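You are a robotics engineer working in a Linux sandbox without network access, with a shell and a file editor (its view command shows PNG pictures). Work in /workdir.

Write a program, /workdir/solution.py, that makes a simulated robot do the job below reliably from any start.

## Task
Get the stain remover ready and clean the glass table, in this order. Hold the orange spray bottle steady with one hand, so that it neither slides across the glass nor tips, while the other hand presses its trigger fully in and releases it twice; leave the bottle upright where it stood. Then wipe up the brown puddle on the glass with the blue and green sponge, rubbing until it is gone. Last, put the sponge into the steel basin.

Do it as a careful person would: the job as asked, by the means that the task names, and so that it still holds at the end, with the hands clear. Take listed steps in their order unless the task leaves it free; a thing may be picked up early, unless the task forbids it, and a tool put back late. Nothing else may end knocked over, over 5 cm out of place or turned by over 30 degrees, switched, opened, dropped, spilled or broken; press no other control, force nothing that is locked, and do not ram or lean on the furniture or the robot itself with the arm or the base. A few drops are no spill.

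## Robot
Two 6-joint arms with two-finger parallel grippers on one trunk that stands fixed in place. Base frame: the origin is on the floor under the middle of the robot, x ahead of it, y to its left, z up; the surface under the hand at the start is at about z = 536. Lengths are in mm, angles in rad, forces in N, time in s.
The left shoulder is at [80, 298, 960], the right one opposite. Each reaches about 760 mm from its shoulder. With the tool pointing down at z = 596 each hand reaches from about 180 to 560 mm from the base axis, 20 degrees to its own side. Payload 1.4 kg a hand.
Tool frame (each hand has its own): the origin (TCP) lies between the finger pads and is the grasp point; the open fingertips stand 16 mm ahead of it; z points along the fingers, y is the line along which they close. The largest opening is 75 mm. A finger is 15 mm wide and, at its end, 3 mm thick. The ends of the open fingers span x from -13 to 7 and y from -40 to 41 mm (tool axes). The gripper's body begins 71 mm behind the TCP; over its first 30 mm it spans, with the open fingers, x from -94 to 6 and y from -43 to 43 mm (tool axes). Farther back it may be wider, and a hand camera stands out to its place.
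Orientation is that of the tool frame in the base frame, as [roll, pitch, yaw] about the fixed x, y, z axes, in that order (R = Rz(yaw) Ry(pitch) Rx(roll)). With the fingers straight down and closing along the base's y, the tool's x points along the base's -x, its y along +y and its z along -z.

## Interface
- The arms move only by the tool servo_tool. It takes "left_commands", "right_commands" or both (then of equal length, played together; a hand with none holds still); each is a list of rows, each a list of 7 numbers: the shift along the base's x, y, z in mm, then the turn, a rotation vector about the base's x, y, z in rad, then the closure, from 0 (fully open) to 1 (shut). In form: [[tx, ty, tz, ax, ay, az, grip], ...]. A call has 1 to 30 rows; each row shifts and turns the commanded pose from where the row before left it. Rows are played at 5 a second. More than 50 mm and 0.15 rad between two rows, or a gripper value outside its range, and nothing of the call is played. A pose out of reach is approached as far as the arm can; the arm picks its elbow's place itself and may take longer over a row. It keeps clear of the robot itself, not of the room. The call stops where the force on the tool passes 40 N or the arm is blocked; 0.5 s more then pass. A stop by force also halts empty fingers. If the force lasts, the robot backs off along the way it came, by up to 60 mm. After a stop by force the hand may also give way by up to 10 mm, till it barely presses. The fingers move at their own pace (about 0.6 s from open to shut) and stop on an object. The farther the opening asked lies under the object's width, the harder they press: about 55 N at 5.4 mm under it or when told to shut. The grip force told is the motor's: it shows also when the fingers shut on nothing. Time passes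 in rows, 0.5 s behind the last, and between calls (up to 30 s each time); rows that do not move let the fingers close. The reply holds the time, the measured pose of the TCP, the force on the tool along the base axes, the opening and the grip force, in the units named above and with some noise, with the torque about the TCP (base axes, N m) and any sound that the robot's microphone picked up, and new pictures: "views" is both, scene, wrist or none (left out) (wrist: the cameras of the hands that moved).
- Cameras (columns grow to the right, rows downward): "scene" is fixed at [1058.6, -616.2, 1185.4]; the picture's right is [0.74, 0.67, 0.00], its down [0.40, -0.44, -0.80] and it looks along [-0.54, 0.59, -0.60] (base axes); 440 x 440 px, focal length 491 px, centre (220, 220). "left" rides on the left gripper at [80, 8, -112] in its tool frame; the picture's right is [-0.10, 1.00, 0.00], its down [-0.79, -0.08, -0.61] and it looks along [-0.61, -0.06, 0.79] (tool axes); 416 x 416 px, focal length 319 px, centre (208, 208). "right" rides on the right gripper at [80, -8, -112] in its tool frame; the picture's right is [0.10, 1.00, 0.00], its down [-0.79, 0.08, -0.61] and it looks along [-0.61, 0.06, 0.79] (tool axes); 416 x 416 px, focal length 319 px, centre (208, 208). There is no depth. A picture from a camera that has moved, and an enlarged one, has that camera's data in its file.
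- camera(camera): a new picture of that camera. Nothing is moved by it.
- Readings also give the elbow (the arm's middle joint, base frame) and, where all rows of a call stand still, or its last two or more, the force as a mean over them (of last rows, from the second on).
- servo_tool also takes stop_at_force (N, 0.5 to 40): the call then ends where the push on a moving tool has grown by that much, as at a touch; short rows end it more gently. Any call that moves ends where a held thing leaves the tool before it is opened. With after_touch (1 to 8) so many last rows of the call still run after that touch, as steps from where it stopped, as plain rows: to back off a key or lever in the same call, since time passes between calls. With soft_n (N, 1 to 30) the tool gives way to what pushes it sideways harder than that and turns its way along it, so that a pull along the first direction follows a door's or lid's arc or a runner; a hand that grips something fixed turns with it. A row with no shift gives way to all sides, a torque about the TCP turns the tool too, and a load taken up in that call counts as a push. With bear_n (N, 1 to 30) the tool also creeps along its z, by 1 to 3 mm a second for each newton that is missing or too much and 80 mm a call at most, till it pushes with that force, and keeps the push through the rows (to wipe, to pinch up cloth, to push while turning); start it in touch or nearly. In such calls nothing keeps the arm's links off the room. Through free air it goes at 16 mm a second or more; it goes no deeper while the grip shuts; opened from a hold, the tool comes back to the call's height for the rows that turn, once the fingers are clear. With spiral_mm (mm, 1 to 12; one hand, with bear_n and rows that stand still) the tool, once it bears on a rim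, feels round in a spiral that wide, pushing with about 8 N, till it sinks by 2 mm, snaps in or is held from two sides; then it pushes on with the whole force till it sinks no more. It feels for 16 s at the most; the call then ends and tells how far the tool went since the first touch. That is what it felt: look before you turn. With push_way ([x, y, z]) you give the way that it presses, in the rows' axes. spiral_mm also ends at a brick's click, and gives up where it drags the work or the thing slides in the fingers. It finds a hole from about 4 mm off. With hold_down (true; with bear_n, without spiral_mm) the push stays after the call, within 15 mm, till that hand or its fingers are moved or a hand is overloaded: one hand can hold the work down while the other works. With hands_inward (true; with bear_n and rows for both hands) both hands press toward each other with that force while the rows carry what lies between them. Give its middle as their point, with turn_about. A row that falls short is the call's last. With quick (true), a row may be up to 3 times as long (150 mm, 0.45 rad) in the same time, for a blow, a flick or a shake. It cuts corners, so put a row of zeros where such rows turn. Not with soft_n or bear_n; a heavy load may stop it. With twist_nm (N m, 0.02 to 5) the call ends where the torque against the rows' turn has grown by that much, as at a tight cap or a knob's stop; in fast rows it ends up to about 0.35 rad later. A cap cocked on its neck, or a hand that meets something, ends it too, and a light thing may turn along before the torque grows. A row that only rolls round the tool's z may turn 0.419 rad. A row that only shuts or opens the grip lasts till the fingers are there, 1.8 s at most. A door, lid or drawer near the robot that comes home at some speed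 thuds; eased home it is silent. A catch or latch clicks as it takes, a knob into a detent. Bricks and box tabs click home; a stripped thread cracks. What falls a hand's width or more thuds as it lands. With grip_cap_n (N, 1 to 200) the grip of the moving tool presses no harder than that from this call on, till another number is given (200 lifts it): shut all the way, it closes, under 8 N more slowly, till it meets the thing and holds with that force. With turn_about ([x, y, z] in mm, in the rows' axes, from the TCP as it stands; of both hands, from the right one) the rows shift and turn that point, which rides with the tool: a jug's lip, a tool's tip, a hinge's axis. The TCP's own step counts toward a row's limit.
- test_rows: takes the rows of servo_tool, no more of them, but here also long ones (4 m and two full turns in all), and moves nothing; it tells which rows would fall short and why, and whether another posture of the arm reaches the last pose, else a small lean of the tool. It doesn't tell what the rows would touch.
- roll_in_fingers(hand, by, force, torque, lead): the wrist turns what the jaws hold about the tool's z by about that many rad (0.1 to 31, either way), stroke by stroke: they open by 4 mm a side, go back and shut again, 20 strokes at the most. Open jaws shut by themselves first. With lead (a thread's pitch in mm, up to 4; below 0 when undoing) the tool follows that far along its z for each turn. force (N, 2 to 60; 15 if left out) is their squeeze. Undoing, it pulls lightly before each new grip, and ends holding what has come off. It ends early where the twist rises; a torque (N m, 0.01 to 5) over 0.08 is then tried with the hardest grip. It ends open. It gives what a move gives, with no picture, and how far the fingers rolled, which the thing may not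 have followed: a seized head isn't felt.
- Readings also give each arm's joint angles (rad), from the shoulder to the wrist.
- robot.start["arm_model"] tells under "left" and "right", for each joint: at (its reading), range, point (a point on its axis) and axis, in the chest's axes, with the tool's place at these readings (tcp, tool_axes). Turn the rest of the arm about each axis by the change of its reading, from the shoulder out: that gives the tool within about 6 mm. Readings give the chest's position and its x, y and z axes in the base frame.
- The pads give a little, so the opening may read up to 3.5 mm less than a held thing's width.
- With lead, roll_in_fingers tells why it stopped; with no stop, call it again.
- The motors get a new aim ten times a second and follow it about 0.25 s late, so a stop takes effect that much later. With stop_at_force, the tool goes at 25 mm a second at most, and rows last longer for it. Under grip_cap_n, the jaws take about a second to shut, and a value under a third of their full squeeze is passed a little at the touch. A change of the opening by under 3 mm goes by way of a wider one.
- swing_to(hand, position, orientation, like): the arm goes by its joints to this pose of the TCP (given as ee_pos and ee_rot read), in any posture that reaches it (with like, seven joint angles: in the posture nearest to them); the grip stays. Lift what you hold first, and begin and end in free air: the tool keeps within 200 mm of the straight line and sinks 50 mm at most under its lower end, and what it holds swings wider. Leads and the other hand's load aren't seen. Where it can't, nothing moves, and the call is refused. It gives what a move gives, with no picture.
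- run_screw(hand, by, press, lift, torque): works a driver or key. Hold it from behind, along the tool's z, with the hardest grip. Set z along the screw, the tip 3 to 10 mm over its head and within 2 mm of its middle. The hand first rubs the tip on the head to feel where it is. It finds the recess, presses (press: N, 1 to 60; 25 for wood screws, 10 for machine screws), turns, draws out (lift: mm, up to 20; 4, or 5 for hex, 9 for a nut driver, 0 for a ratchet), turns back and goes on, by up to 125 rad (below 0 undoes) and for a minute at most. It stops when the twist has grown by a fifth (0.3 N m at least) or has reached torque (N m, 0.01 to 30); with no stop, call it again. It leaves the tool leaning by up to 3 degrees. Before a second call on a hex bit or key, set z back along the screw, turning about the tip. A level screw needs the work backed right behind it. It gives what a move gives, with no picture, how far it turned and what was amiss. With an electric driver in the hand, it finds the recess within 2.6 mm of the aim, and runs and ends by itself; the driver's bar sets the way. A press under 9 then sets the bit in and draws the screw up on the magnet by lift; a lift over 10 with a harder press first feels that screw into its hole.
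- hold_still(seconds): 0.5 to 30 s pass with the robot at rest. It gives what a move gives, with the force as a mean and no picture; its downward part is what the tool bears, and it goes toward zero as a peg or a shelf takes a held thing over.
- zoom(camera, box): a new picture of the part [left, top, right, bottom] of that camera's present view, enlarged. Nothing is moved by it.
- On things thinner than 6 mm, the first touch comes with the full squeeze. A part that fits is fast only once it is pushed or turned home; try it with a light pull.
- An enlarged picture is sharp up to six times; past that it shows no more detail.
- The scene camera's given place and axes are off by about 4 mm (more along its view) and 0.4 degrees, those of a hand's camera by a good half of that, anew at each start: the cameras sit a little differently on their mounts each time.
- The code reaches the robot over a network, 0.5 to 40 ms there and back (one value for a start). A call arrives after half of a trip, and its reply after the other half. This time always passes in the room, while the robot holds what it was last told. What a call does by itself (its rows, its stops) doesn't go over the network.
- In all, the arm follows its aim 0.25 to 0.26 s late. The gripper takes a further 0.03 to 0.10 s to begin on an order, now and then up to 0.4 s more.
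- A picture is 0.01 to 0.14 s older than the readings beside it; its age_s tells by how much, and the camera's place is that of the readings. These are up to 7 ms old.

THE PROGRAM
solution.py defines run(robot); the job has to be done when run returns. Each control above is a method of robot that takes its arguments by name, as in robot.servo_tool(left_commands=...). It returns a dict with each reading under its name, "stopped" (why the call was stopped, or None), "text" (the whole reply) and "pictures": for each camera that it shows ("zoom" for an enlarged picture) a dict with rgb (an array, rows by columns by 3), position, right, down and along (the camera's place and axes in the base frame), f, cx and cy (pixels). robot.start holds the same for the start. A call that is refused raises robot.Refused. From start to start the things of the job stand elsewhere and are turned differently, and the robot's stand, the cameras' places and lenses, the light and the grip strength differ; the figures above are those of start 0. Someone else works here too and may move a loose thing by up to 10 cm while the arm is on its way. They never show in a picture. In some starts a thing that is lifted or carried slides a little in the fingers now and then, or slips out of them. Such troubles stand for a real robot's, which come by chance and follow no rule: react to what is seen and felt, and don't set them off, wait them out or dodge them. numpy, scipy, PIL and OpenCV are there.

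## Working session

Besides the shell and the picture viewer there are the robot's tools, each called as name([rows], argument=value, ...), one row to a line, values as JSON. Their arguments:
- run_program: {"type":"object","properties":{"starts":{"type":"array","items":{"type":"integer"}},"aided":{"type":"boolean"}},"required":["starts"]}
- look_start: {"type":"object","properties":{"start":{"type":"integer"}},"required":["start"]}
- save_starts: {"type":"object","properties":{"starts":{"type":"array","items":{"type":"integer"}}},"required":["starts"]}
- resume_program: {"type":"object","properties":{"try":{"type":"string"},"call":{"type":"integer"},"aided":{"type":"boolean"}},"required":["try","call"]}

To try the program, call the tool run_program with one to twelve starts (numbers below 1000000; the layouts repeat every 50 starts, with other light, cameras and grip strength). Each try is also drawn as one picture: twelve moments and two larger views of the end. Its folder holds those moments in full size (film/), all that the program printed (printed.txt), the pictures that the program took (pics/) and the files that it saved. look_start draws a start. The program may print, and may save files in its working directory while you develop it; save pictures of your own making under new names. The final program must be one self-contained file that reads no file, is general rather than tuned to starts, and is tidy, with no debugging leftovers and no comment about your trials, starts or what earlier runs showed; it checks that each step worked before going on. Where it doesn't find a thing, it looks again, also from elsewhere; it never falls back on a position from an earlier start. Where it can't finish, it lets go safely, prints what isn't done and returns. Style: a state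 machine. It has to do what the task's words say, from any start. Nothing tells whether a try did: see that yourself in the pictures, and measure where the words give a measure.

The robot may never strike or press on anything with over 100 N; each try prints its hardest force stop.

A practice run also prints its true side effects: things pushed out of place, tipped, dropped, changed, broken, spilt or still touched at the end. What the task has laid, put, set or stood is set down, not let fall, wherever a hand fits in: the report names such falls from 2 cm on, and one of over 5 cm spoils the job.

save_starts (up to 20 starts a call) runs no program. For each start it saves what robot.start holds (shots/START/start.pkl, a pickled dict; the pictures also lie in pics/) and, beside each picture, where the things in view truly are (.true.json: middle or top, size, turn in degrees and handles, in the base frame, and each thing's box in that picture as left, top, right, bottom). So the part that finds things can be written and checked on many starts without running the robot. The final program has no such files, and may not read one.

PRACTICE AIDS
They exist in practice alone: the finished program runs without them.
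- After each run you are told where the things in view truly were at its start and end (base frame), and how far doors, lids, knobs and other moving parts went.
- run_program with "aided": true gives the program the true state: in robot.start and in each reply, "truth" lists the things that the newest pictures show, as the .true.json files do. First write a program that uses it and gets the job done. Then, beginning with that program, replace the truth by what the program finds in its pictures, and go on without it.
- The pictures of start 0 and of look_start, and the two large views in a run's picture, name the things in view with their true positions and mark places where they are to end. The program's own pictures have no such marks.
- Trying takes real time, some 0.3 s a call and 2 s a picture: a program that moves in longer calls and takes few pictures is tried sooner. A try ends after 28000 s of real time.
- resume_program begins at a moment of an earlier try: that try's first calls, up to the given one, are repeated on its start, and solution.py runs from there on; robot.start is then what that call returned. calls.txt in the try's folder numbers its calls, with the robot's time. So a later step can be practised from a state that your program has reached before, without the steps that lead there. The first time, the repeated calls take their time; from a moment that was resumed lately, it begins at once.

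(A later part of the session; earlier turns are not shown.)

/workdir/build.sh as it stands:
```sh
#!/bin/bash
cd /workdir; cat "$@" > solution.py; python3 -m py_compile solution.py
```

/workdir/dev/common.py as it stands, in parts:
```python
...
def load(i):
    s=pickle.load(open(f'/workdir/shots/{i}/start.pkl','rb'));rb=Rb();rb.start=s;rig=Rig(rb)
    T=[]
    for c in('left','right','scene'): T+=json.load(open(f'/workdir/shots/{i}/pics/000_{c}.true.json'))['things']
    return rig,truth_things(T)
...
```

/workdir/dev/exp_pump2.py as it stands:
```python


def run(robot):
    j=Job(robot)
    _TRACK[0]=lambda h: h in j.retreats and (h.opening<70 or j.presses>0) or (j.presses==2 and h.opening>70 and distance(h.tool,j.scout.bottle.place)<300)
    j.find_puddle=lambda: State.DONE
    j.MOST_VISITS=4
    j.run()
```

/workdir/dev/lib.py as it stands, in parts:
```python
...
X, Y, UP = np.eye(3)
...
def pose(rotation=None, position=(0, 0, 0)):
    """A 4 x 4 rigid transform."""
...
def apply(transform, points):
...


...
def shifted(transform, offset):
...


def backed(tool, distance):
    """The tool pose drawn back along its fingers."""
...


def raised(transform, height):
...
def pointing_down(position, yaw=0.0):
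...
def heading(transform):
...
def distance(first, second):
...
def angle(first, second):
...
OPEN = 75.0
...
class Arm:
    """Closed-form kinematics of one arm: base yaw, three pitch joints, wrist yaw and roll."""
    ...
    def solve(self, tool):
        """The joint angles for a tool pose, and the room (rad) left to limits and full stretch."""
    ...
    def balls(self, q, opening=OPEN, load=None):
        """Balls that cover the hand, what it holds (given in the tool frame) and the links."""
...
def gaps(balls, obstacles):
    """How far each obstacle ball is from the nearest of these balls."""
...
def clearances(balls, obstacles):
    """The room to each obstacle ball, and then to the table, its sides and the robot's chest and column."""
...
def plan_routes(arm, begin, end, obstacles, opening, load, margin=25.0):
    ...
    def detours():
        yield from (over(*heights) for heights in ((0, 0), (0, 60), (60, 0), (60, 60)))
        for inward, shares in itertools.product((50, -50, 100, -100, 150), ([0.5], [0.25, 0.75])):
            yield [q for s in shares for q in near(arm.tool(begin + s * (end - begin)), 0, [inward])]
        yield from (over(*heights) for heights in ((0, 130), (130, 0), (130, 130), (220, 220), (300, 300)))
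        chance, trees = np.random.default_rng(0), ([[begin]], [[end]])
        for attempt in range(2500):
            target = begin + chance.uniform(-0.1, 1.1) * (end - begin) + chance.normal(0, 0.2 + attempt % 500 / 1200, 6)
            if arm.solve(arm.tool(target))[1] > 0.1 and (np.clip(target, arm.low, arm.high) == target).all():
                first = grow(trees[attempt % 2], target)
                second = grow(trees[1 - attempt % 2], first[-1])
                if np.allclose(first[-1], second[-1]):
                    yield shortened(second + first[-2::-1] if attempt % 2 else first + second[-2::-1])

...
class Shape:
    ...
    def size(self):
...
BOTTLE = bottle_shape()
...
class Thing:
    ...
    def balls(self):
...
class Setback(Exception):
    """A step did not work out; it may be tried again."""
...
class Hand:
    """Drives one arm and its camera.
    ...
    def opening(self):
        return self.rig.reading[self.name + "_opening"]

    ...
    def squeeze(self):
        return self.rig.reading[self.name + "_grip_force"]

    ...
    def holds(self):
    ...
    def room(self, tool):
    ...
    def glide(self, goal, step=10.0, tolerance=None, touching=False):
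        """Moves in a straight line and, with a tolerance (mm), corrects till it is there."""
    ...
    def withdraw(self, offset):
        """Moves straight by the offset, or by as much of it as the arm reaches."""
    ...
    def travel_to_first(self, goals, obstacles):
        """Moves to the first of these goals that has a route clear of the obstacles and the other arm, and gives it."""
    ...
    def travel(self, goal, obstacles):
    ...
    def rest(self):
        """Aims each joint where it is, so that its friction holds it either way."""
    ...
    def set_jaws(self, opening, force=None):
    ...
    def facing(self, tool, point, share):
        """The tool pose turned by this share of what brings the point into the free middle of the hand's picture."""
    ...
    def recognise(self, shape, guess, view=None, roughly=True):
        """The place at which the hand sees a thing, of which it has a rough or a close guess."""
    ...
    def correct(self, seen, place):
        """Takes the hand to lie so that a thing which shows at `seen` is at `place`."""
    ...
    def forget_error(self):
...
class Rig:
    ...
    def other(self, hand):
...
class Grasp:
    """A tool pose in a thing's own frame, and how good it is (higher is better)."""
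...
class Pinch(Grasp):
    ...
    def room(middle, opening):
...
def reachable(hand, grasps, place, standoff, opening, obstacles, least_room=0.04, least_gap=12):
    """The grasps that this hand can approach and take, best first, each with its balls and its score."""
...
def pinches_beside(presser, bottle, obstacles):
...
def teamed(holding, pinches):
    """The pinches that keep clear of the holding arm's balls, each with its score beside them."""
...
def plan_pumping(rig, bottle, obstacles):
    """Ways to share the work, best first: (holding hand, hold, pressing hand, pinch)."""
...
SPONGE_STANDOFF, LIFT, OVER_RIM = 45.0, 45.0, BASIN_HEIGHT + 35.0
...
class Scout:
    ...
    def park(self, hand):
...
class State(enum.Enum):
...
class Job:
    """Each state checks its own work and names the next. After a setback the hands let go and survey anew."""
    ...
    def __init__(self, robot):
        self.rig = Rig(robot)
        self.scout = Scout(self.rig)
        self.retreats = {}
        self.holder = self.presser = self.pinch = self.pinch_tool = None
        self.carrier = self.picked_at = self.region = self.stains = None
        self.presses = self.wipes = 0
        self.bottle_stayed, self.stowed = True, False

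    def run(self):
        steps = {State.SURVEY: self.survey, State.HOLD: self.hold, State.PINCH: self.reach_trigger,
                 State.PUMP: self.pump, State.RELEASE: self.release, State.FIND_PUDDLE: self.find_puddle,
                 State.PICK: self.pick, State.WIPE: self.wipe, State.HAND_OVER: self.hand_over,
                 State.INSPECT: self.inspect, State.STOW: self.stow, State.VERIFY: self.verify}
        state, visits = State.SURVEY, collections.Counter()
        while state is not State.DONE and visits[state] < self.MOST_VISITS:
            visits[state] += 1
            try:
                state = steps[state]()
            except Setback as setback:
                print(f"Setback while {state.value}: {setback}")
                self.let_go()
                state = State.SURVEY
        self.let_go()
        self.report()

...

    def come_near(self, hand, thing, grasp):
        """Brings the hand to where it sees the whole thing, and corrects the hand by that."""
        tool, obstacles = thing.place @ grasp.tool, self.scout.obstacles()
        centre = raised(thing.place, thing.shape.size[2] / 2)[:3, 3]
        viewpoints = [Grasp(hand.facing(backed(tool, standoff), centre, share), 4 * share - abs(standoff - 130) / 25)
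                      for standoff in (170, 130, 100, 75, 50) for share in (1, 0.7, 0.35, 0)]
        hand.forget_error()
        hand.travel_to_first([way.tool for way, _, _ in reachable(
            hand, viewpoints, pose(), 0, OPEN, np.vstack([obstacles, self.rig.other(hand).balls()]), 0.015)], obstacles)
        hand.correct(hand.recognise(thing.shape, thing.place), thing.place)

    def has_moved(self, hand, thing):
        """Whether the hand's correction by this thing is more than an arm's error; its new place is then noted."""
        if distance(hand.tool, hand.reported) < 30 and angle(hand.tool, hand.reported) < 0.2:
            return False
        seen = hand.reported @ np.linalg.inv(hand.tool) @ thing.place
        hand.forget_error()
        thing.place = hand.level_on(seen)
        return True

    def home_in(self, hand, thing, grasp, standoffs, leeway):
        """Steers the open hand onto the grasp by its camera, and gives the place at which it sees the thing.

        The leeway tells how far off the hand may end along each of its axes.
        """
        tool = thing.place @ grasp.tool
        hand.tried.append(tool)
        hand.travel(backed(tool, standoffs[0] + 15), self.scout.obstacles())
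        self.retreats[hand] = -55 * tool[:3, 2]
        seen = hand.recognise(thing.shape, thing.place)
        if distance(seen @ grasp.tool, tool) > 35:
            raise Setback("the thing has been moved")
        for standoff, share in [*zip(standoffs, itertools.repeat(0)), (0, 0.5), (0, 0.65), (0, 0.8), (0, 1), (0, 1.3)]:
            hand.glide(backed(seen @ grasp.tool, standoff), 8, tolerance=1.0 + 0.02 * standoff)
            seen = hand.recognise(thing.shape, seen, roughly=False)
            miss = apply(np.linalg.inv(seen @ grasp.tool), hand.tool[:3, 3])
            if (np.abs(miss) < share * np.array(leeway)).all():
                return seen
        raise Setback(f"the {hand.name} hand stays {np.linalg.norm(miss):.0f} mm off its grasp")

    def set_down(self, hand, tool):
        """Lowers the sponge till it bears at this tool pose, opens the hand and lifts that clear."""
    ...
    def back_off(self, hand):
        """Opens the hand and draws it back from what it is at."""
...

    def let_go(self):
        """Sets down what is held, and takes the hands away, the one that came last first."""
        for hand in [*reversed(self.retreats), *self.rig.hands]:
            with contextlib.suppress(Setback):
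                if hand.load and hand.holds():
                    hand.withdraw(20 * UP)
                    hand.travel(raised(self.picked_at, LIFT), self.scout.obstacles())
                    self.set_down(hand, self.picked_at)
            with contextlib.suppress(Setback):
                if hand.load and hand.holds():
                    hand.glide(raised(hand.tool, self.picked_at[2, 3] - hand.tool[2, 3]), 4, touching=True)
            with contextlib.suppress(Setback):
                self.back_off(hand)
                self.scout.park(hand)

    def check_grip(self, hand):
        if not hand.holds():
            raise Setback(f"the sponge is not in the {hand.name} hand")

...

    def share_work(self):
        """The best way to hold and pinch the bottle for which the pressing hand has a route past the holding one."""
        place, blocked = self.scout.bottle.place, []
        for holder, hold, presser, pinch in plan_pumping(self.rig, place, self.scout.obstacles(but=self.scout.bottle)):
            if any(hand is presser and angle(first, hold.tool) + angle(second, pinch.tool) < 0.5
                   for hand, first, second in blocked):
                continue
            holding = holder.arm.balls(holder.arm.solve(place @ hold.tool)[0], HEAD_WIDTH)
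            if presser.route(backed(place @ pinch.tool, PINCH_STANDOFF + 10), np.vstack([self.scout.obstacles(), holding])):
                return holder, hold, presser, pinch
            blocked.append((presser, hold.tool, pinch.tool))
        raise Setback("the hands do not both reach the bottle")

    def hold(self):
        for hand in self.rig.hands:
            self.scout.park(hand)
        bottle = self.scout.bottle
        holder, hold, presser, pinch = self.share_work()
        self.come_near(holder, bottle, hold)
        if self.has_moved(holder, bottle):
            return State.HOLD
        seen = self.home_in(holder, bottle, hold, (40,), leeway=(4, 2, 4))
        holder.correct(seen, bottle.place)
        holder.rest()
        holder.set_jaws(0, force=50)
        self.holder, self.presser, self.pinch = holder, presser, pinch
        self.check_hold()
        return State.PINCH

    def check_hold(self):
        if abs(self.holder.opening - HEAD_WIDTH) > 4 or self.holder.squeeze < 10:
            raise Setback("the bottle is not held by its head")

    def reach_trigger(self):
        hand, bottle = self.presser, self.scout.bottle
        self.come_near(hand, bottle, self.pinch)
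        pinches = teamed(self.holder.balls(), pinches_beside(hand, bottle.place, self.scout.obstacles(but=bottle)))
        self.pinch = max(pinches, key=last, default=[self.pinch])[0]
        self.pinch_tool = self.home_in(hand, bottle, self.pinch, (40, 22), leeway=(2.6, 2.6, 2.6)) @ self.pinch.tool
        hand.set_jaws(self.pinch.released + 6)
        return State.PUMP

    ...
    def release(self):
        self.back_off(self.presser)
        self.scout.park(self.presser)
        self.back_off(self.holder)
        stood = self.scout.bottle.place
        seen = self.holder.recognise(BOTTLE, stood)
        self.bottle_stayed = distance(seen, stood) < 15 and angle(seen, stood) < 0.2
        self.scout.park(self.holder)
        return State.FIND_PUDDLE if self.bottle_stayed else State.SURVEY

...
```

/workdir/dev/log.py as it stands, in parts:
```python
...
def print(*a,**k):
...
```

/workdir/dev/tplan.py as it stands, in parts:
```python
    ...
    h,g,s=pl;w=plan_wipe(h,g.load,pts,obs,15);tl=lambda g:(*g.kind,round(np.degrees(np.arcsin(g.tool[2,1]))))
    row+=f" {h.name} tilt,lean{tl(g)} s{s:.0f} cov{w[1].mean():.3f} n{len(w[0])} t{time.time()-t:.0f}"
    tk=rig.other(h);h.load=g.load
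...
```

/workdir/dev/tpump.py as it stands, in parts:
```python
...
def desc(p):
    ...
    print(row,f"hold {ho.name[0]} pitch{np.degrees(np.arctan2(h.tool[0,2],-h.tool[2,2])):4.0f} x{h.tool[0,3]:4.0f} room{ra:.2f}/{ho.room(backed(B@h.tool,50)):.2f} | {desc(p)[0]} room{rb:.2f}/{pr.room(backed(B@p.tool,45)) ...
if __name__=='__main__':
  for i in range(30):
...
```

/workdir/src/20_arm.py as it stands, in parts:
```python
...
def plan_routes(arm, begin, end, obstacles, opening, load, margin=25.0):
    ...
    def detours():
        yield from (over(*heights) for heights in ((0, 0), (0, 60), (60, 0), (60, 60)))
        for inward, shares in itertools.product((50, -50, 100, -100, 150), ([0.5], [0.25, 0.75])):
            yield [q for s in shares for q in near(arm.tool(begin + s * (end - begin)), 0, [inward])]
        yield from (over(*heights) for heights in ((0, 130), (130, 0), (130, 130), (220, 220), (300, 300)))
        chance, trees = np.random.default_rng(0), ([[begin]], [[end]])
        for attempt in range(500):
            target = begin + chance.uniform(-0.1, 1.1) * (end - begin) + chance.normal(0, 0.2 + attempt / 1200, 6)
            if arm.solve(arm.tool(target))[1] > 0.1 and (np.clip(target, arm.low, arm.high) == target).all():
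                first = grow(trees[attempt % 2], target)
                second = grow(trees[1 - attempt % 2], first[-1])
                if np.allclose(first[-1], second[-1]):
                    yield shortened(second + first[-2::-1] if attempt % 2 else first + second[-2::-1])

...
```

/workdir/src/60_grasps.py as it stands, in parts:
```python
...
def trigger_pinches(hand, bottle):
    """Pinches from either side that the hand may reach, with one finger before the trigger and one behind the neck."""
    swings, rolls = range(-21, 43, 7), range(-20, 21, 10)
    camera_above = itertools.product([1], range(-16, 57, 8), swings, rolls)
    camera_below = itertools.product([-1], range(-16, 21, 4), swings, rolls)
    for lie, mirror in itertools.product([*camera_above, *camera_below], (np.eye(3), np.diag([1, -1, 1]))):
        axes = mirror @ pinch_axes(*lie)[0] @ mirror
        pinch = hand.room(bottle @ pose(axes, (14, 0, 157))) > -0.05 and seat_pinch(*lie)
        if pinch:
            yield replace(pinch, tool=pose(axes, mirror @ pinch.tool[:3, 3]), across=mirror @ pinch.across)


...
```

```bash
cd /workdir; python3 - <<'E'
p='src/20_arm.py';s=open(p).read()
s=s.replace("for attempt in range(500):","for attempt in range(1500):").replace("attempt / 1200","attempt % 500 / 1200")
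open(p,'w').write(s)
p='src/70_job.py';s=open(p).read()
a=s.index('    def share_work(self):');b=s.index('    def check_hold(self)')
s=s[:a]+'''    def hold(self):
        """Brings the pressing hand near first, since the holding arm may bar its way, and then takes hold."""
        self.let_go()
        bottle = self.scout.bottle
        plans = plan_pumping(self.rig, bottle.place, self.scout.obstacles(but=bottle))
        if not plans:
            raise Setback("the hands do not both reach the bottle")
        holder, hold, presser, pinch = plans[0]
        holding = holder.arm.balls(holder.arm.solve(bottle.place @ hold.tool)[0])
        approach = np.vstack([holding - [*back * (bottle.place @ hold.tool)[:3, 2], 0] for back in (0, 35, 70)])
        for hand, grasp, spared in ((presser, pinch, [approach]), (holder, hold, [])):
            self.come_near(hand, bottle, grasp, spared)
            if self.has_moved(hand, bottle):
                return State.HOLD
        holder.correct(self.home_in(holder, bottle, hold, (40,), leeway=(4, 2, 4)), bottle.place)
        holder.rest()
        holder.set_jaws(0, force=50)
        self.holder, self.presser, self.pinch = holder, presser, pinch
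        self.check_hold()
        return State.PINCH

'''+s[b:]
s=s.replace('''        self.come_near(hand, bottle, self.pinch)
        pinches = teamed(self.holder.balls(), pinches_beside(hand, bottle.place, self.scout.obstacles(but=bottle)))
        self.pinch = max(pinches, key=last, default=[self.pinch])[0]
''','''        hand.correct(hand.recognise(BOTTLE, bottle.place), bottle.place)
        pinches = teamed(self.holder.balls(), pinches_beside(hand, bottle.place, self.scout.obstacles(but=bottle)))
        self.pinch = max(((pinch, score - 3 * angle(pinch.tool, self.pinch.tool)) for pinch, score in pinches),
                         key=last, default=[self.pinch])[0]
''')
a=s.index('    def come_near(');b=s.index('    def has_moved(')
s=s[:a]+'''    def come_near(self, hand, thing, grasp, spared=()):
        """Brings the hand to where it sees the whole thing, clear of the spared balls, and corrects it by that."""
        tool, obstacles = thing.place @ grasp.tool, self.scout.obstacles()
        hand.tried.append(tool)
        hand.forget_error()
        centre = raised(thing.place, thing.shape.size[2] / 2)[:3, 3]
        viewpoints = [Grasp(hand.facing(backed(tool, standoff), centre, share), 4 * share - abs(standoff - 130) / 25)
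                      for standoff in (170, 130, 100, 75, 50) for share in (1, 0.7, 0.35, 0)]
        crowd = np.vstack([obstacles, self.rig.other(hand).balls(), *spared])
        hand.travel_to_first([way.tool for way, _, _ in reachable(hand, viewpoints, pose(), 0, OPEN, crowd, 0.03)],
                             obstacles)
        hand.correct(hand.recognise(thing.shape, thing.place), thing.place)

'''+s[b:]
s=s.replace('''        tool = thing.place @ grasp.tool
        hand.tried.append(tool)
        hand.travel(backed(tool, standoffs[0] + 15)''','''        tool = thing.place @ grasp.tool
        hand.travel(backed(tool, standoffs[0] + 15)''')
s=s.replace('''        self.scout.park(self.presser)
        self.back_off(self.holder)
''','''        self.back_off(self.holder)
''').replace('''        self.scout.park(self.holder)
        return State.FIND_PUDDLE if''','''        self.let_go()
        return State.FIND_PUDDLE if''')
a=s.index('    def let_go(self):');b=s.index('    def check_grip')
s=s[:a]+'''    def let_go(self):
        """Sets down what is held and takes the hands away, the one that came last first; parks the upper first."""
        for hand in [*reversed(self.retreats)]:
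            with contextlib.suppress(Setback):
                if hand.load and hand.holds():
                    hand.withdraw(20 * UP)
                    hand.travel(raised(self.picked_at, LIFT), self.scout.obstacles())
                    self.set_down(hand, self.picked_at)
            with contextlib.suppress(Setback):
                if hand.load and hand.holds():
                    hand.glide(raised(hand.tool, self.picked_at[2, 3] - hand.tool[2, 3]), 4, touching=True)
            with contextlib.suppress(Setback):
                self.back_off(hand)
        for hand in 2 * sorted(self.rig.hands, key=lambda hand: -apply(hand.tool, Arm.WRIST)[2]):
            with contextlib.suppress(Setback):
                self.scout.park(hand)

'''+s[b:]
open(p,'w').write(s)
E
grep -n "tried" src/*; cd dev; cat ../src/[0-9]* > lib.py; cat > troute.py <<'E'
from tpump import *
np.set_printoptions(precision=2)
Hand.can_follow=lambda s,p:True
def put(h,P): h.rig.reading[h.name+'_ee_pos']=P[:3,3];h.rig.reading[h.name+'_ee_rot']=Rotation.from_matrix(P[:3,:3]).as_euler('xyz')
LOG=[]
def follow(s,path,*a,**k): put(s,s.arm.tool(path[-1]));LOG.append(f"{s.name[0]}{len(path)}")
Hand.follow=follow
Hand.recognise=lambda s,shape,guess,*a,**k:(LOG.append(f"see{np.linalg.norm((np.linalg.inv(guess)@s.tool)[:3,3]-(0,0,180)):.0f}") if k.get('roughly',True) else 0,guess)[1]
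Hand.rest=lambda s:None
def sj(s,o,force=None): s.rig.reading[s.name+'_opening']=max(o,24);s.rig.reading[s.name+'_grip_force']=30
Hand.set_jaws=sj
def parked(i):
    rig,T=load(i);j=Job(rig.robot);j.scout.bottle,j.scout.basin,j.scout.sponge=T['bottle'],T['basin'],T['sponge']
    for h in j.rig.hands: put(h,pointing_down((330,330*h.arm.side,900)))
    return j,T
def show(tag,j):
    B=j.scout.bottle.place;t=time.time();LOG.clear();row=f"{tag} {B[:2,3].round()} {round(np.degrees(heading(B)))}"
    try:
        j.hold();j.reach_trigger();g=gaps(j.holder.balls(),j.presser.balls()).min();row+=f" {j.holder.name[0]} {desc(j.pinch)[0]} gap{g:.0f} room{j.holder.room(j.holder.tool):.2f} {j.presser.room(j.presser.tool):.2f}"
        j.release()
        if any(distance(h.tool,pointing_down((330,330*h.arm.side,900)))>30 for h in j.rig.hands): row+=' NOT PARKED'
    except Setback as s: row+=f' FAIL {s}'
    print(row,f"t{time.time()-t:.0f}",' '.join(l for l in LOG if l[0]=='s' or int(l[1:])>8),flush=True)
if __name__=='__main__':
  for i in eval(sys.argv[1]): show(i,parked(i)[0])
E
export OMP_NUM_THREADS=1; python3 troute.py "range(15)" > /tmp/a.txt & python3 troute.py "range(15,30)" > /tmp/b.txt; wait; cat /tmp/a.txt /tmp/b.txt
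```

```text
src/50_motion.py:4:    """A step did not work out; it may be tried again."""
src/50_motion.py:33:        self.load, self.tried = None, []
src/60_grasps.py:130:                repeats = sum(distance(tool, old) < 30 and angle(tool, old) < 0.25 for old in hand.tried)
src/65_scout.py:40:            if room > 0.1 and not any(distance(tool, old) < 100 for old in hand.tried[-2:]):
src/65_scout.py:52:        hand.tried.append(hand.travel_to_first([tool for owner, tool, _ in lookouts if owner is hand], self.obstacles()))
src/70_job.py:63:        hand.tried.append(tool)
0 [567. 165.] 3 r (+1, 40, -7, 10) m 6.4 gap17 room0.28 0.30 t6 l19 see63 r16 see136 r14 see82 see63 see49 see82 r24 l21
1 [428. -12.] -45 r (+1, 24,-14, -0) m 4.9 gap24 room0.49 0.30 t7 l22 see95 r18 see100 see90 see95 l10 see49 see90 r19 l28
2 [594.  60.] -4 r (+1, 24,-14, 20) m 6.4 gap22 room0.40 0.14 t2 l19 see123 r18 see122 r20 see72 see123 l11 see53 see72 r32 l24
3 [471. -28.] -11 r (+1, 24, -0, 10) m 7.5 gap21 room0.77 0.31 t8 l19 see97 r13 see148 see89 see97 l9 see54 see89 r13 l22
4 [542. -49.] -165 l (+1, 24, 14,-10) m 7.5 gap13 room0.40 0.32 t5 r22 see79 l16 see139 l9 see85 see79 see56 see85 l17 r21
5 [513. -39.] 129 r (-1,  4, 21,-10) m 7.5 gap17 room0.21 0.24 t3 l24 see130 r22 see146 see89 see130 l13 see65 see89 r22 l33
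6 [565.   5.] -87 r (-1,  0, 14,-10) m 7.2 gap15 room0.27 0.34 t3 l19 see134 r17 see135 r9 see82 see134 l15 see68 see82 r15 l31
7 [513. -54.] 55 r (-1,  4, 35,-10) m 7.4 gap21 room0.84 0.21 t2 l30 see132 r15 see135 r9 see82 see132 see71 see82 r23 l33
8 [579.   6.] 10 r (-1,  0,  0, 20) m 5.7 gap31 room0.55 0.30 t2 l19 see137 r11 see143 r9 see87 see137 l24 see68 see87 r12 l30
9 [602.  46.] -125 r (-1,  4, 35,-10) m 7.4 gap16 room0.45 0.23 t2 l30 see131 r11 see139 r9 see85 see131 see71 see85 r15 l33
10 [453.  27.] 42 r (-1,  8, 28,-10) m 6.8 gap17 room1.01 0.14 t2 l21 see133 r13 see140 r9 see85 see133 l12 see68 see85 r21 l32
11 [496.  32.] 154 r (+1, 16, 14, 20) m 6.2 gap36 room0.38 0.16 t3 l19 see68 r19 see143 see87 see68 l11 see61 see87 r21 l21
12 [535.  32.] 69 r (-1,  4, 35,-10) m 7.4 gap21 room0.82 0.04 t1 l32 see132 r12 see136 r9 see82 see132 see71 see82 r19 l33
13 [532. -88.] 147 r (-1,  4, 28,-10) m 7.5 gap17 room0.42 0.24 t2 l17 see133 r16 see149 see90 see133 l11 see68 see90 r16 l33
14 [628. -32.] 105 l (-1,  0, 14,-10) m 7.2 gap15 room0.15 0.27 t2 r28 see134 l14 see135 see82 see134 see68 see82 l14 r37
15 [369. -27.] -127 l (+1, 16, 21,  0) m 7.5 gap26 room0.43 0.26 t16 r16 see57 l23 see149 see88 see57 see57 see88 l23 r20
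16 [592.  36.] -84 l (-1,  4, 28,-10) m 7.5 gap20 room0.39 0.24 t9 r30 see136 l16 see136 see82 see136 see68 see82 l14 r33
17 [536.  -2.] 56 r (-1,  4, 35,-10) m 7.4 gap21 room0.94 0.22 t1 l29 see132 r14 see136 r9 see82 see132 see71 see82 r22 l32
18 [446. -31.] -102 r (+1, 32, 35, -0) m 7.5 gap24 room0.36 0.26 t4 l41 see73 r17 see100 see90 see73 see52 see90 r14 l24
19 [ 479. -123.] -142 r (-1,  8, 28,-10) m 6.8 gap12 room1.20 0.29 t1 l29 see107 see149 see90 see107 see68 see90 r9 l33
20 [593. 172.] -103 r (-1, 12,  0, 10) m 3.4 gap7 room0.31 0.09 t1 l31 see133 r14 see158 r12 see106 see133 see66 see106 r23 l33
21 [ 403. -117.] -28 r (+1, 24, -7, 10) m 7.5 gap22 room1.00 0.22 t2 l19 see99 r15 see147 see89 see99 l9 see56 see89 r15 l23
22 [567. 103.] -123 FAIL the left arm has no free route t2 r21 see133
23 [517.  41.] 90 l (-1,  4, 14, -0) m 7.0 gap21 room0.32 0.28 t2 r20 see134 l16 see149 see90 see134 r16 see68 see90 l14 r28
24 [ 450. -126.] 99 l (+1, 16, 42, 10) m 7.5 gap19 room0.32 0.16 t3 r26 see87 l15 see146 see89 see87 see57 see89 l12 r25
25 [636.  35.] -49 l (-1, 20,  7, -0) m 3.3 gap10 room0.18 0.52 t2 r20 see132 l24 see139 l10 see86 see132 see66 see86 r25 l33
26 [470. 156.] -51 l (-1,  4, 28,-10) m 7.5 gap17 room0.91 0.26 t1 r29 see133 l10 see147 see89 see133 see68 see89 r33
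27 [400. -97.] -68 FAIL the left arm has no free route t1 
28 [559. 188.] 126 l (-1,  4,  0, 10) m 5.0 gap23 room0.59 0.34 t1 r26 see136 l12 see149 see90 see136 see70 see90 l10 r30
29 [587. -36.] 153 r (-1,  4, 28,-10) m 7.5 gap18 room0.38 0.23 t2 l18 see133 r17 see139 see85 see133 l11 see68 see85 r18 l33/workdir/dev/lib.py:950: UserWarning: Gimbal lock detected. Setting third angle to zero since it is not possible to uniquely determine all angles.
  self.follow(path[1:-3:2] + path[-3:])
/workdir/dev/lib.py:916: UserWarning: Gimbal lock detected. Setting third angle to zero since it is not possible to uniquely determine all angles.
  self.follow(path, touching=touching)
/workdir/dev/lib.py:916: UserWarning: Gimbal lock detected. Setting third angle to zero since it is not possible to uniquely determine all angles.
  self.follow(path, touching=touching)
```

```bash
cd /workdir; python3 - <<'E'
p='src/70_job.py';s=open(p).read()
s=s.replace("        hand.tried.append(tool)\n        hand.forget_error()\n","        self.attempts[hand] = tool\n        hand.forget_error()\n")
s=s.replace("        tool = thing.place @ grasp.tool\n        hand.travel(backed(tool, standoffs[0] + 15)","        tool = self.attempts[hand] = thing.place @ grasp.tool\n        hand.travel(backed(tool, standoffs[0] + 15)")
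s=s.replace("        self.retreats = {}\n","        self.retreats, self.attempts = {}, {}\n")
s=s.replace('''                print(f"Setback while {state.value}: {setback}")
''','''                print(f"Setback while {state.value}: {setback}")
                for hand in [*self.attempts]:
                    hand.tried.append(self.attempts.pop(hand))
''')
open(p,'w').write(s)
E
cd dev; cat ../src/[0-9]* > lib.py; cat > t.py <<'E'
from troute import *
import lib
_r=lib.reachable
for i in(22,27):
    j,T=parked(i);B=T['bottle'].place
    pl=plan_pumping(j.rig,B,j.scout.obstacles(but=j.scout.bottle));ho,h,pr,p=pl[0]
    print(ho.name,ho.arm.solve(B@h.tool),pr.arm.solve(B@p.tool),desc(p))
    def r(hand,grasps,place,standoff,opening,obstacles,*a):
        grasps=list(grasps)
        if standoff==0:
            for g in grasps:
                q,room=hand.arm.solve(g.tool);c=clearances(hand.arm.balls(q),obstacles);print('  ',hand.name,round(g.merit,1),q,round(room,2),c[:-4].min().round(),c[-4:].round())
        return _r(hand,grasps,place,standoff,opening,obstacles,*a)
    lib.reachable=r
    show(i,j);lib.reachable=_r
E
python3 t.py 2>&1 | tail -46
```

```text
   right -0.4 [ 0.91  1.49  1.21 -0.68  2.49  0.54] 0.53 19.0 [ 63. 332.  46.  98.]
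   right -1.8 [ 0.93  1.5   1.24 -0.8   2.54  0.48] 0.48 21.0 [ 62. 333.  45.  95.]
   right -3.2 [ 0.94  1.51  1.26 -0.93  2.59  0.4 ] 0.44 21.0 [ 61. 335.  43.  92.]
   left 2.4 [0.56 1.31 0.24 1.62 1.71 1.56] -0.18 72.0 [296. 290.  71. 155.]
   left 1.2 [0.58 1.28 0.24 1.64 1.83 1.58] -0.21 71.0 [306. 292.  74. 153.]
   left -0.2 [0.6  1.26 0.24 1.66 1.96 1.6 ] -0.24 68.0 [320. 294.  77. 150.]
   left -1.6 [0.63 1.24 0.24 1.69 2.09 1.63] -0.28 63.0 [336. 297.  79. 146.]
   left 4.0 [0.53 1.37 0.24 1.55 1.72 1.52] -0.1 59.0 [265. 287.  64. 161.]
   left 2.8 [0.54 1.35 0.24 1.56 1.83 1.54] -0.11 66.0 [276. 289.  67. 158.]
   left 1.4 [0.56 1.32 0.24 1.58 1.96 1.56] -0.13 69.0 [290. 291.  70. 155.]
   left 0.0 [0.59 1.3  0.24 1.61 2.09 1.59] -0.16 66.0 [306. 294.  72. 151.]
   left 2.8 [0.5  1.42 0.24 1.5  1.73 1.49] -0.06 40.0 [241. 284.  59. 165.]
   left 1.6 [0.51 1.39 0.24 1.51 1.84 1.51] -0.06 42.0 [252. 286.  61. 163.]
   left 0.2 [0.54 1.37 0.24 1.52 1.97 1.53] -0.07 50.0 [267. 288.  64. 159.]
   left -1.2 [0.56 1.35 0.24 1.55 2.09 1.55] -0.09 63.0 [283. 291.  66. 156.]
   left 1.8 [0.48 1.45 0.24 1.45 1.74 1.47] -0.04 24.0 [221. 281.  54. 168.]
   left 0.6 [0.49 1.43 0.24 1.46 1.85 1.48] -0.03 26.0 [232. 283.  57. 166.]
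   left -0.8 [0.51 1.41 0.24 1.47 1.97 1.5 ] -0.03 34.0 [246. 286.  59. 163.]
   left -2.2 [0.54 1.39 0.24 1.49 2.09 1.53] -0.03 45.0 [262. 289.  62. 159.]
   left 0.8 [0.46 1.49 0.24 1.4  1.75 1.45] -0.03 15.0 [201. 279.  50. 172.]
   left -0.4 [0.47 1.47 0.24 1.41 1.86 1.46] -0.01 18.0 [212. 281.  52. 169.]
   left -1.8 [0.49 1.45 0.24 1.42 1.97 1.48] -0.0 21.0 [226. 283.  55. 166.]
   left -3.2 [0.51 1.39 0.32 1.4  2.09 1.5 ] 0.0 29.0 [241. 286.  62. 163.]
22 [567. 103.] -123 FAIL the left arm has no free route t1 r21 see133
right (array([ 0.74,  0.87,  1.59,  0.74,  1.73, -1.2 ]), np.float64(0.7916631435172632)) (array([ 1.15,  1.41,  0.98,  0.61,  2.29, -1.61]), np.float64(0.3480168711898841)) ('(+1, 48, -7, 10) m 5.7', np.float64(5.688861184829193))
   left 2.4 [ 1.36  1.22  0.91  1.17  2.45 -1.27] 0.28 -15.0 [249. 296. -24. -16.]
   left 1.2 [ 1.37  1.2   0.92  1.14  2.4  -1.28] 0.3 -21.0 [252. 295. -17. -17.]
   left -0.2 [ 1.37  1.18  0.94  1.12  2.35 -1.29] 0.32 -28.0 [255. 294. -13. -18.]
   left -1.6 [ 1.38  1.15  0.96  1.09  2.3  -1.3 ] 0.33 -34.0 [259. 293. -18. -19.]
   left 4.0 [ 1.31  1.24  0.96  1.03  2.41 -1.35] 0.33 -1.0 [223. 303. -15.  -3.]
   left 2.8 [ 1.32  1.23  0.98  1.01  2.38 -1.36] 0.35 3.0 [224. 302. -17.  -4.]
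   left 1.4 [ 1.32  1.21  1.    0.98  2.34 -1.37] 0.37 7.0 [227. 301. -18.  -5.]
   left 0.0 [ 1.33  1.18  1.02  0.95  2.3  -1.37] 0.39 2.0 [229. 300. -19.  -5.]
   left 2.8 [ 1.28  1.27  0.98  0.95  2.37 -1.41] 0.35 -5.0 [204. 308.   2.   7.]
   left 1.6 [ 1.28  1.26  1.    0.92  2.35 -1.42] 0.37 -1.0 [204. 307.   1.   6.]
   left 0.2 [ 1.28  1.24  1.02  0.89  2.33 -1.42] 0.39 4.0 [206. 306.   0.   6.]
   left -1.2 [ 1.28  1.22  1.05  0.85  2.3  -1.43] 0.41 7.0 [207. 306.  -1.   5.]
   left 1.8 [ 1.25  1.3   0.99  0.89  2.34 -1.45] 0.35 1.0 [188. 312.  16.  15.]
   left 0.6 [ 1.25  1.29  1.01  0.86  2.33 -1.46] 0.37 1.0 [188. 311.  16.  15.]
   left -0.8 [ 1.25  1.27  1.03  0.82  2.31 -1.47] 0.39 -1.0 [188. 311.  16.  15.]
   left -2.2 [ 1.25  1.26  1.05  0.78  2.3  -1.47] 0.42 -2.0 [188. 311.  15.  14.]
   left 0.8 [ 1.22  1.33  0.98  0.85  2.29 -1.49] 0.35 4.0 [174. 316.  22.  23.]
   left -0.4 [ 1.22  1.32  1.    0.81  2.29 -1.5 ] 0.36 4.0 [173. 316.  21.  24.]
   left -1.8 [ 1.22  1.31  1.02  0.76  2.3  -1.51] 0.39 3.0 [171. 316.  20.  24.]
   left -3.2 [ 1.22  1.3   1.04  0.72  2.3  -1.52] 0.41 1.0 [170. 315.  20.  24.]
27 [400. -97.] -68 FAIL the left arm has no free route t1 
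```

```bash
cd /workdir; python3 - <<'E'
p='src/70_job.py';s=open(p).read()
s=s.replace('''        viewpoints = [Grasp(hand.facing(backed(tool, standoff), centre, share), 4 * share - abs(standoff - 130) / 25)
                      for standoff in (170, 130, 100, 75, 50) for share in (1, 0.7, 0.35, 0)]
''','''        viewpoints = [Grasp(hand.facing(shifted(backed(tool, back), 45 * np.array(aside)), centre, share),
                            4 * share - abs(back - 130) / 25 - 2.5 * np.linalg.norm(aside))
                      for back in (170, 130, 100, 75, 50) for share in (1, 0.7, 0.35, 0)
                      for aside in itertools.product((-1, 0, 1), (-1, 0, 1), (0, 1))]
''')
open(p,'w').write(s)
E
cd dev; cat ../src/[0-9]* > lib.py; export OMP_NUM_THREADS=1; python3 -W ignore troute.py "range(15)" > /tmp/a.txt & python3 -W ignore troute.py "range(15,30)" > /tmp/b.txt; wait; cat /tmp/a.txt /tmp/b.txt
```

```text
0 [567. 165.] 3 r (+1, 24, -7, 10) m 7.5 gap24 room0.28 0.25 t6 l16 see134 r16 see136 r13 see82 see134 see56 see82 r24 l26
1 [428. -12.] -45 r (+1, 32,-14, 20) m 6.7 gap23 room0.49 0.31 t7 l22 see95 r18 see100 see90 see95 see53 see90 r19 l23
2 [594.  60.] -4 r (+1, 24,-14, 20) m 6.4 gap22 room0.40 0.14 t3 l20 see136 r18 see122 r20 see72 see136 l12 see53 see72 r32 l24
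3 [471. -28.] -11 r (+1, 24, -0, 10) m 7.5 gap21 room0.77 0.31 t8 l18 see121 r13 see148 see89 see121 see54 see89 r13 l22
4 [542. -49.] -165 l (+1, 24,  7, 10) m 7.5 gap20 room0.40 0.26 t5 r22 see124 l16 see139 l9 see85 see124 see54 see85 l17 r22
5 [513. -39.] 129 r (-1,  4, 21,-10) m 7.5 gap17 room0.21 0.24 t4 l24 see130 r22 see169 see89 see130 l13 see65 see89 r22 l33
6 [565.   5.] -87 r (-1,  0, 14,-10) m 7.2 gap15 room0.27 0.34 t3 l19 see134 r17 see135 r9 see82 see134 l15 see68 see82 r15 l31
7 [513. -54.] 55 r (-1,  8, 21,-10) m 7.4 gap16 room0.84 0.19 t2 l30 see132 r15 see135 r9 see82 see132 see66 see82 r23 l33
8 [579.   6.] 10 r (-1,  0,  7, -0) m 7.0 gap20 room0.55 0.16 t2 l19 see137 r11 see143 r9 see87 see137 l22 see70 see87 r12 l28
9 [602.  46.] -125 r (-1,  8, 21,-10) m 7.4 gap12 room0.45 0.24 t2 l30 see131 r11 see139 r9 see85 see131 see66 see85 r15 l36
10 [453.  27.] 42 r (-1,  8, 28,-10) m 6.8 gap17 room1.01 0.14 t2 l21 see133 r13 see140 r9 see85 see133 l12 see68 see85 r21 l32
11 [496.  32.] 154 r (+1, 16, 14, -0) m 7.5 gap28 room0.38 0.16 t3 l16 see147 r19 see143 see87 see147 l10 see57 see87 r21 l21
12 [535.  32.] 69 r (-1,  8, 21,-10) m 7.4 gap16 room0.82 0.04 t2 l27 see121 r12 see136 r9 see82 see121 see66 see82 r19 l33
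13 [532. -88.] 147 r (-1,  4, 28,-10) m 7.5 gap17 room0.42 0.24 t3 l17 see133 r16 see149 see90 see133 l11 see68 see90 r16 l33
14 [628. -32.] 105 l (-1,  0, 14,-10) m 7.2 gap15 room0.15 0.27 t3 r28 see134 l14 see135 see82 see134 see68 see82 l14 r37
15 [369. -27.] -127 l (+1, 32, 14,  0) m 7.5 gap22 room0.43 0.47 t16 r15 see106 l23 see149 see88 see106 see53 see88 l23 r17
16 [592.  36.] -84 l (-1,  4, 14, -0) m 7.0 gap18 room0.39 0.22 t10 r30 see136 l16 see136 see82 see136 see68 see82 l14 r33
17 [536.  -2.] 56 r (-1,  8, 21,-10) m 7.4 gap16 room0.94 0.19 t2 l29 see132 r14 see136 r9 see82 see132 see66 see82 r22 l33
18 [446. -31.] -102 r (+1, 32, 35, -0) m 7.5 gap24 room0.36 0.26 t4 l41 see73 r17 see130 see90 see73 see52 see90 r14 l24
19 [ 479. -123.] -142 r (-1,  8, 14, -0) m 5.6 gap19 room1.20 0.20 t2 l29 see107 see149 see90 see107 see66 see90 r9 l36
20 [593. 172.] -103 r (-1, 12,  0, 10) m 3.4 gap7 room0.31 0.09 t2 l31 see133 r14 see158 r12 see106 see133 see66 see106 r23 l33
21 [ 403. -117.] -28 r (+1, 24, -7, 10) m 7.5 gap22 room1.00 0.22 t3 l20 see117 r15 see147 see89 see117 see56 see89 r15 l23
22 [567. 103.] -123 l (-1,  8, 28,-10) m 6.8 gap13 room0.05 0.37 t3 r21 see133 l21 see167 see89 see133 see68 see89 l21 r26
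23 [517.  41.] 90 l (-1,  4, 14, -0) m 7.0 gap21 room0.32 0.28 t3 r20 see134 l16 see149 see90 see134 r16 see68 see90 l14 r28
24 [ 450. -126.] 99 l (+1, 16, 42, 10) m 7.5 gap19 room0.32 0.16 t3 r26 see87 l15 see146 see89 see87 see57 see89 l12 r25
25 [636.  35.] -49 l (-1, 20,  7, -0) m 3.3 gap10 room0.18 0.52 t2 r20 see132 l24 see139 l10 see86 see132 see66 see86 r25 l33
26 [470. 156.] -51 l (-1,  8, 14, -0) m 5.6 gap21 room0.91 0.26 t2 r29 see133 l10 see147 see89 see133 see66 see89 r33
27 [400. -97.] -68 FAIL the left arm has no free route t1 
28 [559. 188.] 126 l (-1,  4,  0, 10) m 5.0 gap23 room0.59 0.34 t2 r26 see136 l12 see149 see90 see136 see70 see90 l10 r30
29 [587. -36.] 153 r (-1,  4, 28,-10) m 7.5 gap18 room0.38 0.23 t2 l18 see133 r17 see139 see85 see133 l11 see68 see85 r18 l33
```

```bash
cd /workdir/dev; cat > t.py <<'E'
from troute import *
import lib
_r=lib.reachable
for i in(27,):
    j,T=parked(i);B=T['bottle'].place
    pl=plan_pumping(j.rig,B,j.scout.obstacles(but=j.scout.bottle))
    for ho,h,pr,p in pl[:100:6]:
        print(ho.name,np.round(h.tool[:3,3]),h.tool[:3,2],desc(p)[0],gaps(ho.arm.balls(ho.arm.solve(B@h.tool)[0],24),pr.arm.balls(pr.arm.solve(B@p.tool)[0])).min().round())
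    def r(hand,grasps,place,standoff,opening,obstacles,*a):
        grasps=list(grasps)
        if standoff==0:
            R=[]
            for g in grasps:
                q,room=hand.arm.solve(g.tool);b=hand.arm.balls(q);c=clearances(b,obstacles);R.append((c.min(),round(g.merit,1),q,round(room,2),c[:-4].min().round(),c[:-4].argmin(),len(c),gaps(obstacles,b).argmin(),c[-4:].round()))
            for x in sorted(R,key=lambda x:-x[0])[:8]: print(*x)
        return _r(hand,grasps,place,standoff,opening,obstacles,*a)
    lib.reachable=r
    show(i,j);lib.reachable=_r
E
python3 -W ignore t.py 2>&1 | tail -46
```

```text
right [-15.   0. 212.] [ 0.17  0.   -0.98] (+1, 48, -7, 10) m 5.7 13.0
right [  6.   0. 215.] [-0.17 -0.   -0.98] (+1, 48,-14, 20) m 5.2 8.0
right [-14.   0. 212.] [ 0.  0. -1.] (+1, 48,  0,  0) m 4.4 12.0
right [ 18.   0. 216.] [-0.17 -0.   -0.98] (+1, 48, -7, 20) m 4.8 9.0
right [-22.   0. 211.] [ 0.  0. -1.] (+1, 48, -7, 10) m 5.7 5.0
right [  6.   0. 215.] [-0.17 -0.   -0.98] (+1, 48, -7, 20) m 4.8 6.0
right [-23.   0. 211.] [ 0.17  0.   -0.98] (+1, 48,-14, 20) m 5.2 6.0
right [ 18.   0. 216.] [-0.17 -0.   -0.98] (+1, 56, -7, 10) m 4.4 5.0
right [ 17.   0. 216.] [ 0.  0. -1.] (+1, 48,-14, 20) m 5.2 4.0
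right [ 32.   0. 215.] [-0.87 -0.   -0.5 ] (+1, 56, -7, 10) m 4.4 7.0
right [ 29.   0. 217.] [-0.17 -0.   -0.98] (+1, 48,-21, 20) m 3.4 12.0
right [ 32.   0. 215.] [-0.87 -0.   -0.5 ] (+1, 48, -7, 10) m 5.7 5.0
right [ 41.   0. 217.] [-0.77 -0.   -0.64] (+1, 48, -7, 20) m 4.8 4.0
right [-23.   0. 211.] [ 0.17  0.   -0.98] (+1, 56,  0,  0) m 2.5 6.0
right [ 32.   0. 216.] [-0.77 -0.   -0.64] (+1, 48,-21, 20) m 3.4 7.0
right [ 29.   0. 217.] [-0.17 -0.   -0.98] (+1, 48,  0, 20) m 3.2 5.0
right [ 21.   0. 214.] [-0.87 -0.   -0.5 ] (+1, 56,-21, 20) m 2.2 7.0
16.536444766088636 -6.7 [ 1.25  1.6   0.24  1.25  2.3  -1.48] -0.0 18.0 170 274 2 [215. 270.  26.  17.]
15.956790874674752 -5.5 [ 1.23  1.52  0.24  1.31  2.3  -1.5 ] -0.12 16.0 199 274 27 [251. 273.  42.  21.]
15.395289221894153 -4.7 [ 1.23  1.61  0.24  1.22  2.3  -1.5 ] -0.12 15.0 174 274 8 [207. 273.  22.  21.]
12.850190466654368 -6.5 [ 1.2   1.56  0.24  1.24  2.3  -1.54] -0.11 13.0 209 274 8 [233. 277.  35.  30.]
11.035494989730921 -3.5 [ 1.27  1.57  0.24  1.3   2.3  -1.45] -0.13 16.0 199 274 27 [229. 268.  21.  11.]
7.81050182606549 -5.7 [ 1.28  1.56  0.24  1.31  2.3  -1.44] -0.01 9.0 199 274 27 [233. 267.  16.   8.]
7.7421040298084165 -4.7 [ 1.28  1.65  0.24  1.23  2.3  -1.44] -0.03 20.0 166 274 0 [189. 268.  12.   8.]
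7.630651748766393 -4.3 [ 1.28  1.56  0.24  1.4   2.31 -1.41] -0.07 8.0 174 274 0 [235. 273.  14.   8.]
27 [400. -97.] -68 FAIL the left arm has no free route t1 
```

```bash
cd /workdir; sed -i 's/swings, rolls = range(-21, 43, 7)/swings, rolls = range(-21, 64, 7)/' src/60_grasps.py; ./build.sh src/[0-9]* dev/log.py dev/exp_pump2.py
```

```text
(no output)
```

run_program(starts=[27,1,18,24,22,5], aided=true)

```text
start 27: the program ran to its end; ended at 149 s after 149 calls; force stops 1, the hardest at 40 N; side effects: sponge was laid on the spill, not wiped over it; picture: runs/026_start27/film.png
truly, at the start (base frame, mm): small spray bottle middle [403.0, -105.0, 648.0], turned 112.0 degrees; small spray bottle trigger middle [414.0, -133.0, 716.0], turned to -0.0 degrees (shut 0.0, open 20.0); sponge middle [481.0, 198.0, 552.0]; steel basin middle [587.0, -387.0, 575.0], turned -136.0 degrees
truly, at the end (base frame, mm): small spray bottle middle [398.0, -99.0, 648.0], turned 109.0 degrees; small spray bottle trigger middle [408.0, -128.0, 716.0], turned to -0.0 degrees (shut 0.0, open 20.0); sponge middle [481.0, 198.0, 552.0]; steel basin middle [587.0, -387.0, 575.0], turned -136.0 degrees
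truly, parts that move: small spray bottle trigger turns from 0 (shut) to 20 (open) degrees: -0 at the start, -0 to 15.8 on the way, -0 at the end
Setback while taking hold of the bottle: the left arm has no free route
Setback while reaching for the trigger: the right arm stopped in row 1 (right hand): the force on the tool passed its limit at 40 N (the readings are from after the stop); the commanded pose is now the measured one
Setback while taking hold of the bottle: the left arm has no free route
Not done: the puddle is not gone; the sponge is not in the basin.

start 1: the program ran to its end; ended at 78 s after 66 calls; force stops 0; side effects: sponge was laid on the spill, not wiped over it; picture: runs/026_start1/film.png
truly, at the start (base frame, mm): small spray bottle middle [434.0, -18.0, 648.0], turned 135.0 degrees; small spray bottle trigger middle [456.0, -40.0, 716.0], turned to -0.0 degrees (shut 0.0, open 20.0); sponge middle [524.0, 149.0, 552.0]; steel basin middle [487.0, -317.0, 575.0], turned -162.0 degrees
truly, at the end (base frame, mm): small spray bottle middle [432.0, -18.0, 648.0], turned 135.0 degrees; small spray bottle trigger middle [454.0, -40.0, 716.0], turned to -0.0 degrees (shut 0.0, open 20.0); sponge middle [524.0, 149.0, 552.0]; steel basin middle [487.0, -317.0, 575.0], turned -162.0 degrees
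truly, parts that move: small spray bottle trigger turns from 0 (shut) to 20 (open) degrees: -0 at the start, -0 to 20 on the way, -0 at the end
Not done: the puddle is not gone; the sponge is not in the basin.

start 18: the program ran to its end; ended at 81 s after 63 calls; force stops 0; side effects: sponge was laid on the spill, not wiped over it; picture: runs/026_start18/film.png
truly, at the start (base frame, mm): small spray bottle middle [444.0, -39.0, 648.0], turned 78.0 degrees; small spray bottle trigger middle [438.0, -69.0, 716.0], turned to -0.0 degrees (shut 0.0, open 20.0); sponge middle [508.0, 146.0, 552.0]; steel basin middle [494.0, -320.0, 575.0], turned 72.0 degrees
truly, at the end (base frame, mm): small spray bottle middle [445.0, -37.0, 648.0], turned 77.0 degrees; small spray bottle trigger middle [438.0, -66.0, 716.0], turned to -0.0 degrees (shut 0.0, open 20.0); sponge middle [508.0, 146.0, 552.0]; steel basin middle [494.0, -320.0, 575.0], turned 72.0 degrees
truly, parts that move: small spray bottle trigger turns from 0 (shut) to 20 (open) degrees: -0 at the start, -0 to 20 on the way, -0 at the end
Not done: the puddle is not gone; the sponge is not in the basin.

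start 24: the program ran to its end; ended at 181 s after 138 calls; force stops 0; side effects: sponge was laid on the spill, not wiped over it; picture: runs/026_start24/film.png
truly, at the start (base frame, mm): small spray bottle middle [449.0, -118.0, 648.0], turned -81.0 degrees; small spray bottle trigger middle [444.0, -88.0, 716.0], turned to -0.0 degrees (shut 0.0, open 20.0); sponge middle [540.0, 151.0, 552.0]; steel basin middle [659.0, -270.0, 575.0], turned -125.0 degrees
truly, at the end (base frame, mm): small spray bottle middle [443.0, -120.0, 648.0], turned -80.0 degrees; small spray bottle trigger middle [438.0, -90.0, 716.0], turned to -0.0 degrees (shut 0.0, open 20.0); sponge middle [540.0, 151.0, 552.0]; steel basin middle [659.0, -270.0, 575.0], turned -125.0 degrees
truly, parts that move: small spray bottle trigger turns from 0 (shut) to 20 (open) degrees: -0 at the start, -0 to 20 on the way, -0 at the end
Setback while reaching for the trigger: the right arm fell short
Setback while taking hold of the bottle: the right hand does not see the orange thing where it was
Not done: the puddle is not gone; the sponge is not in the basin.

start 22: the program ran to its end; ended at 140 s after 128 calls; force stops 0; side effects: sponge was laid on the spill, not wiped over it; picture: runs/026_start22/film.png
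truly, at the start (base frame, mm): small spray bottle middle [562.0, 96.0, 648.0], turned 57.0 degrees; small spray bottle trigger middle [545.0, 71.0, 716.0], turned to -0.0 degrees (shut 0.0, open 20.0); sponge middle [455.0, 252.0, 552.0]; steel basin middle [535.0, -279.0, 575.0], turned 144.0 degrees
truly, at the end (base frame, mm): small spray bottle middle [573.0, 99.0, 648.0], turned 57.0 degrees; small spray bottle trigger middle [556.0, 73.0, 716.0], turned to -0.0 degrees (shut 0.0, open 20.0); sponge middle [455.0, 252.0, 552.0]; steel basin middle [535.0, -279.0, 575.0], turned 144.0 degrees
truly, parts that move: small spray bottle trigger turns from 0 (shut) to 20 (open) degrees: -0 at the start, -0 to 20 on the way, -0 at the end
Setback while working the trigger: the trigger did not go fully in
Not done: the puddle is not gone; the sponge is not in the basin.

start 5: the program ran to its end; ended at 92 s after 72 calls; force stops 0; side effects: sponge was laid on the spill, not wiped over it; picture: runs/026_start5/film.png
truly, at the start (base frame, mm): small spray bottle middle [508.0, -33.0, 648.0], turned -51.0 degrees; small spray bottle trigger middle [489.0, -9.0, 716.0], turned to -0.0 degrees (shut 0.0, open 20.0); sponge middle [537.0, 186.0, 552.0]; steel basin middle [678.0, -243.0, 575.0], turned 69.0 degrees
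truly, at the end (base frame, mm): small spray bottle middle [514.0, -35.0, 648.0], turned -51.0 degrees; small spray bottle trigger middle [495.0, -11.0, 716.0], turned to -0.0 degrees (shut 0.0, open 20.0); sponge middle [537.0, 186.0, 552.0]; steel basin middle [678.0, -243.0, 575.0], turned 69.0 degrees
truly, parts that move: small spray bottle trigger turns from 0 (shut) to 20 (open) degrees: -0 at the start, -0 to 20 on the way, -0 at the end
Not done: the puddle is not gone; the sponge is not in the basin.
```

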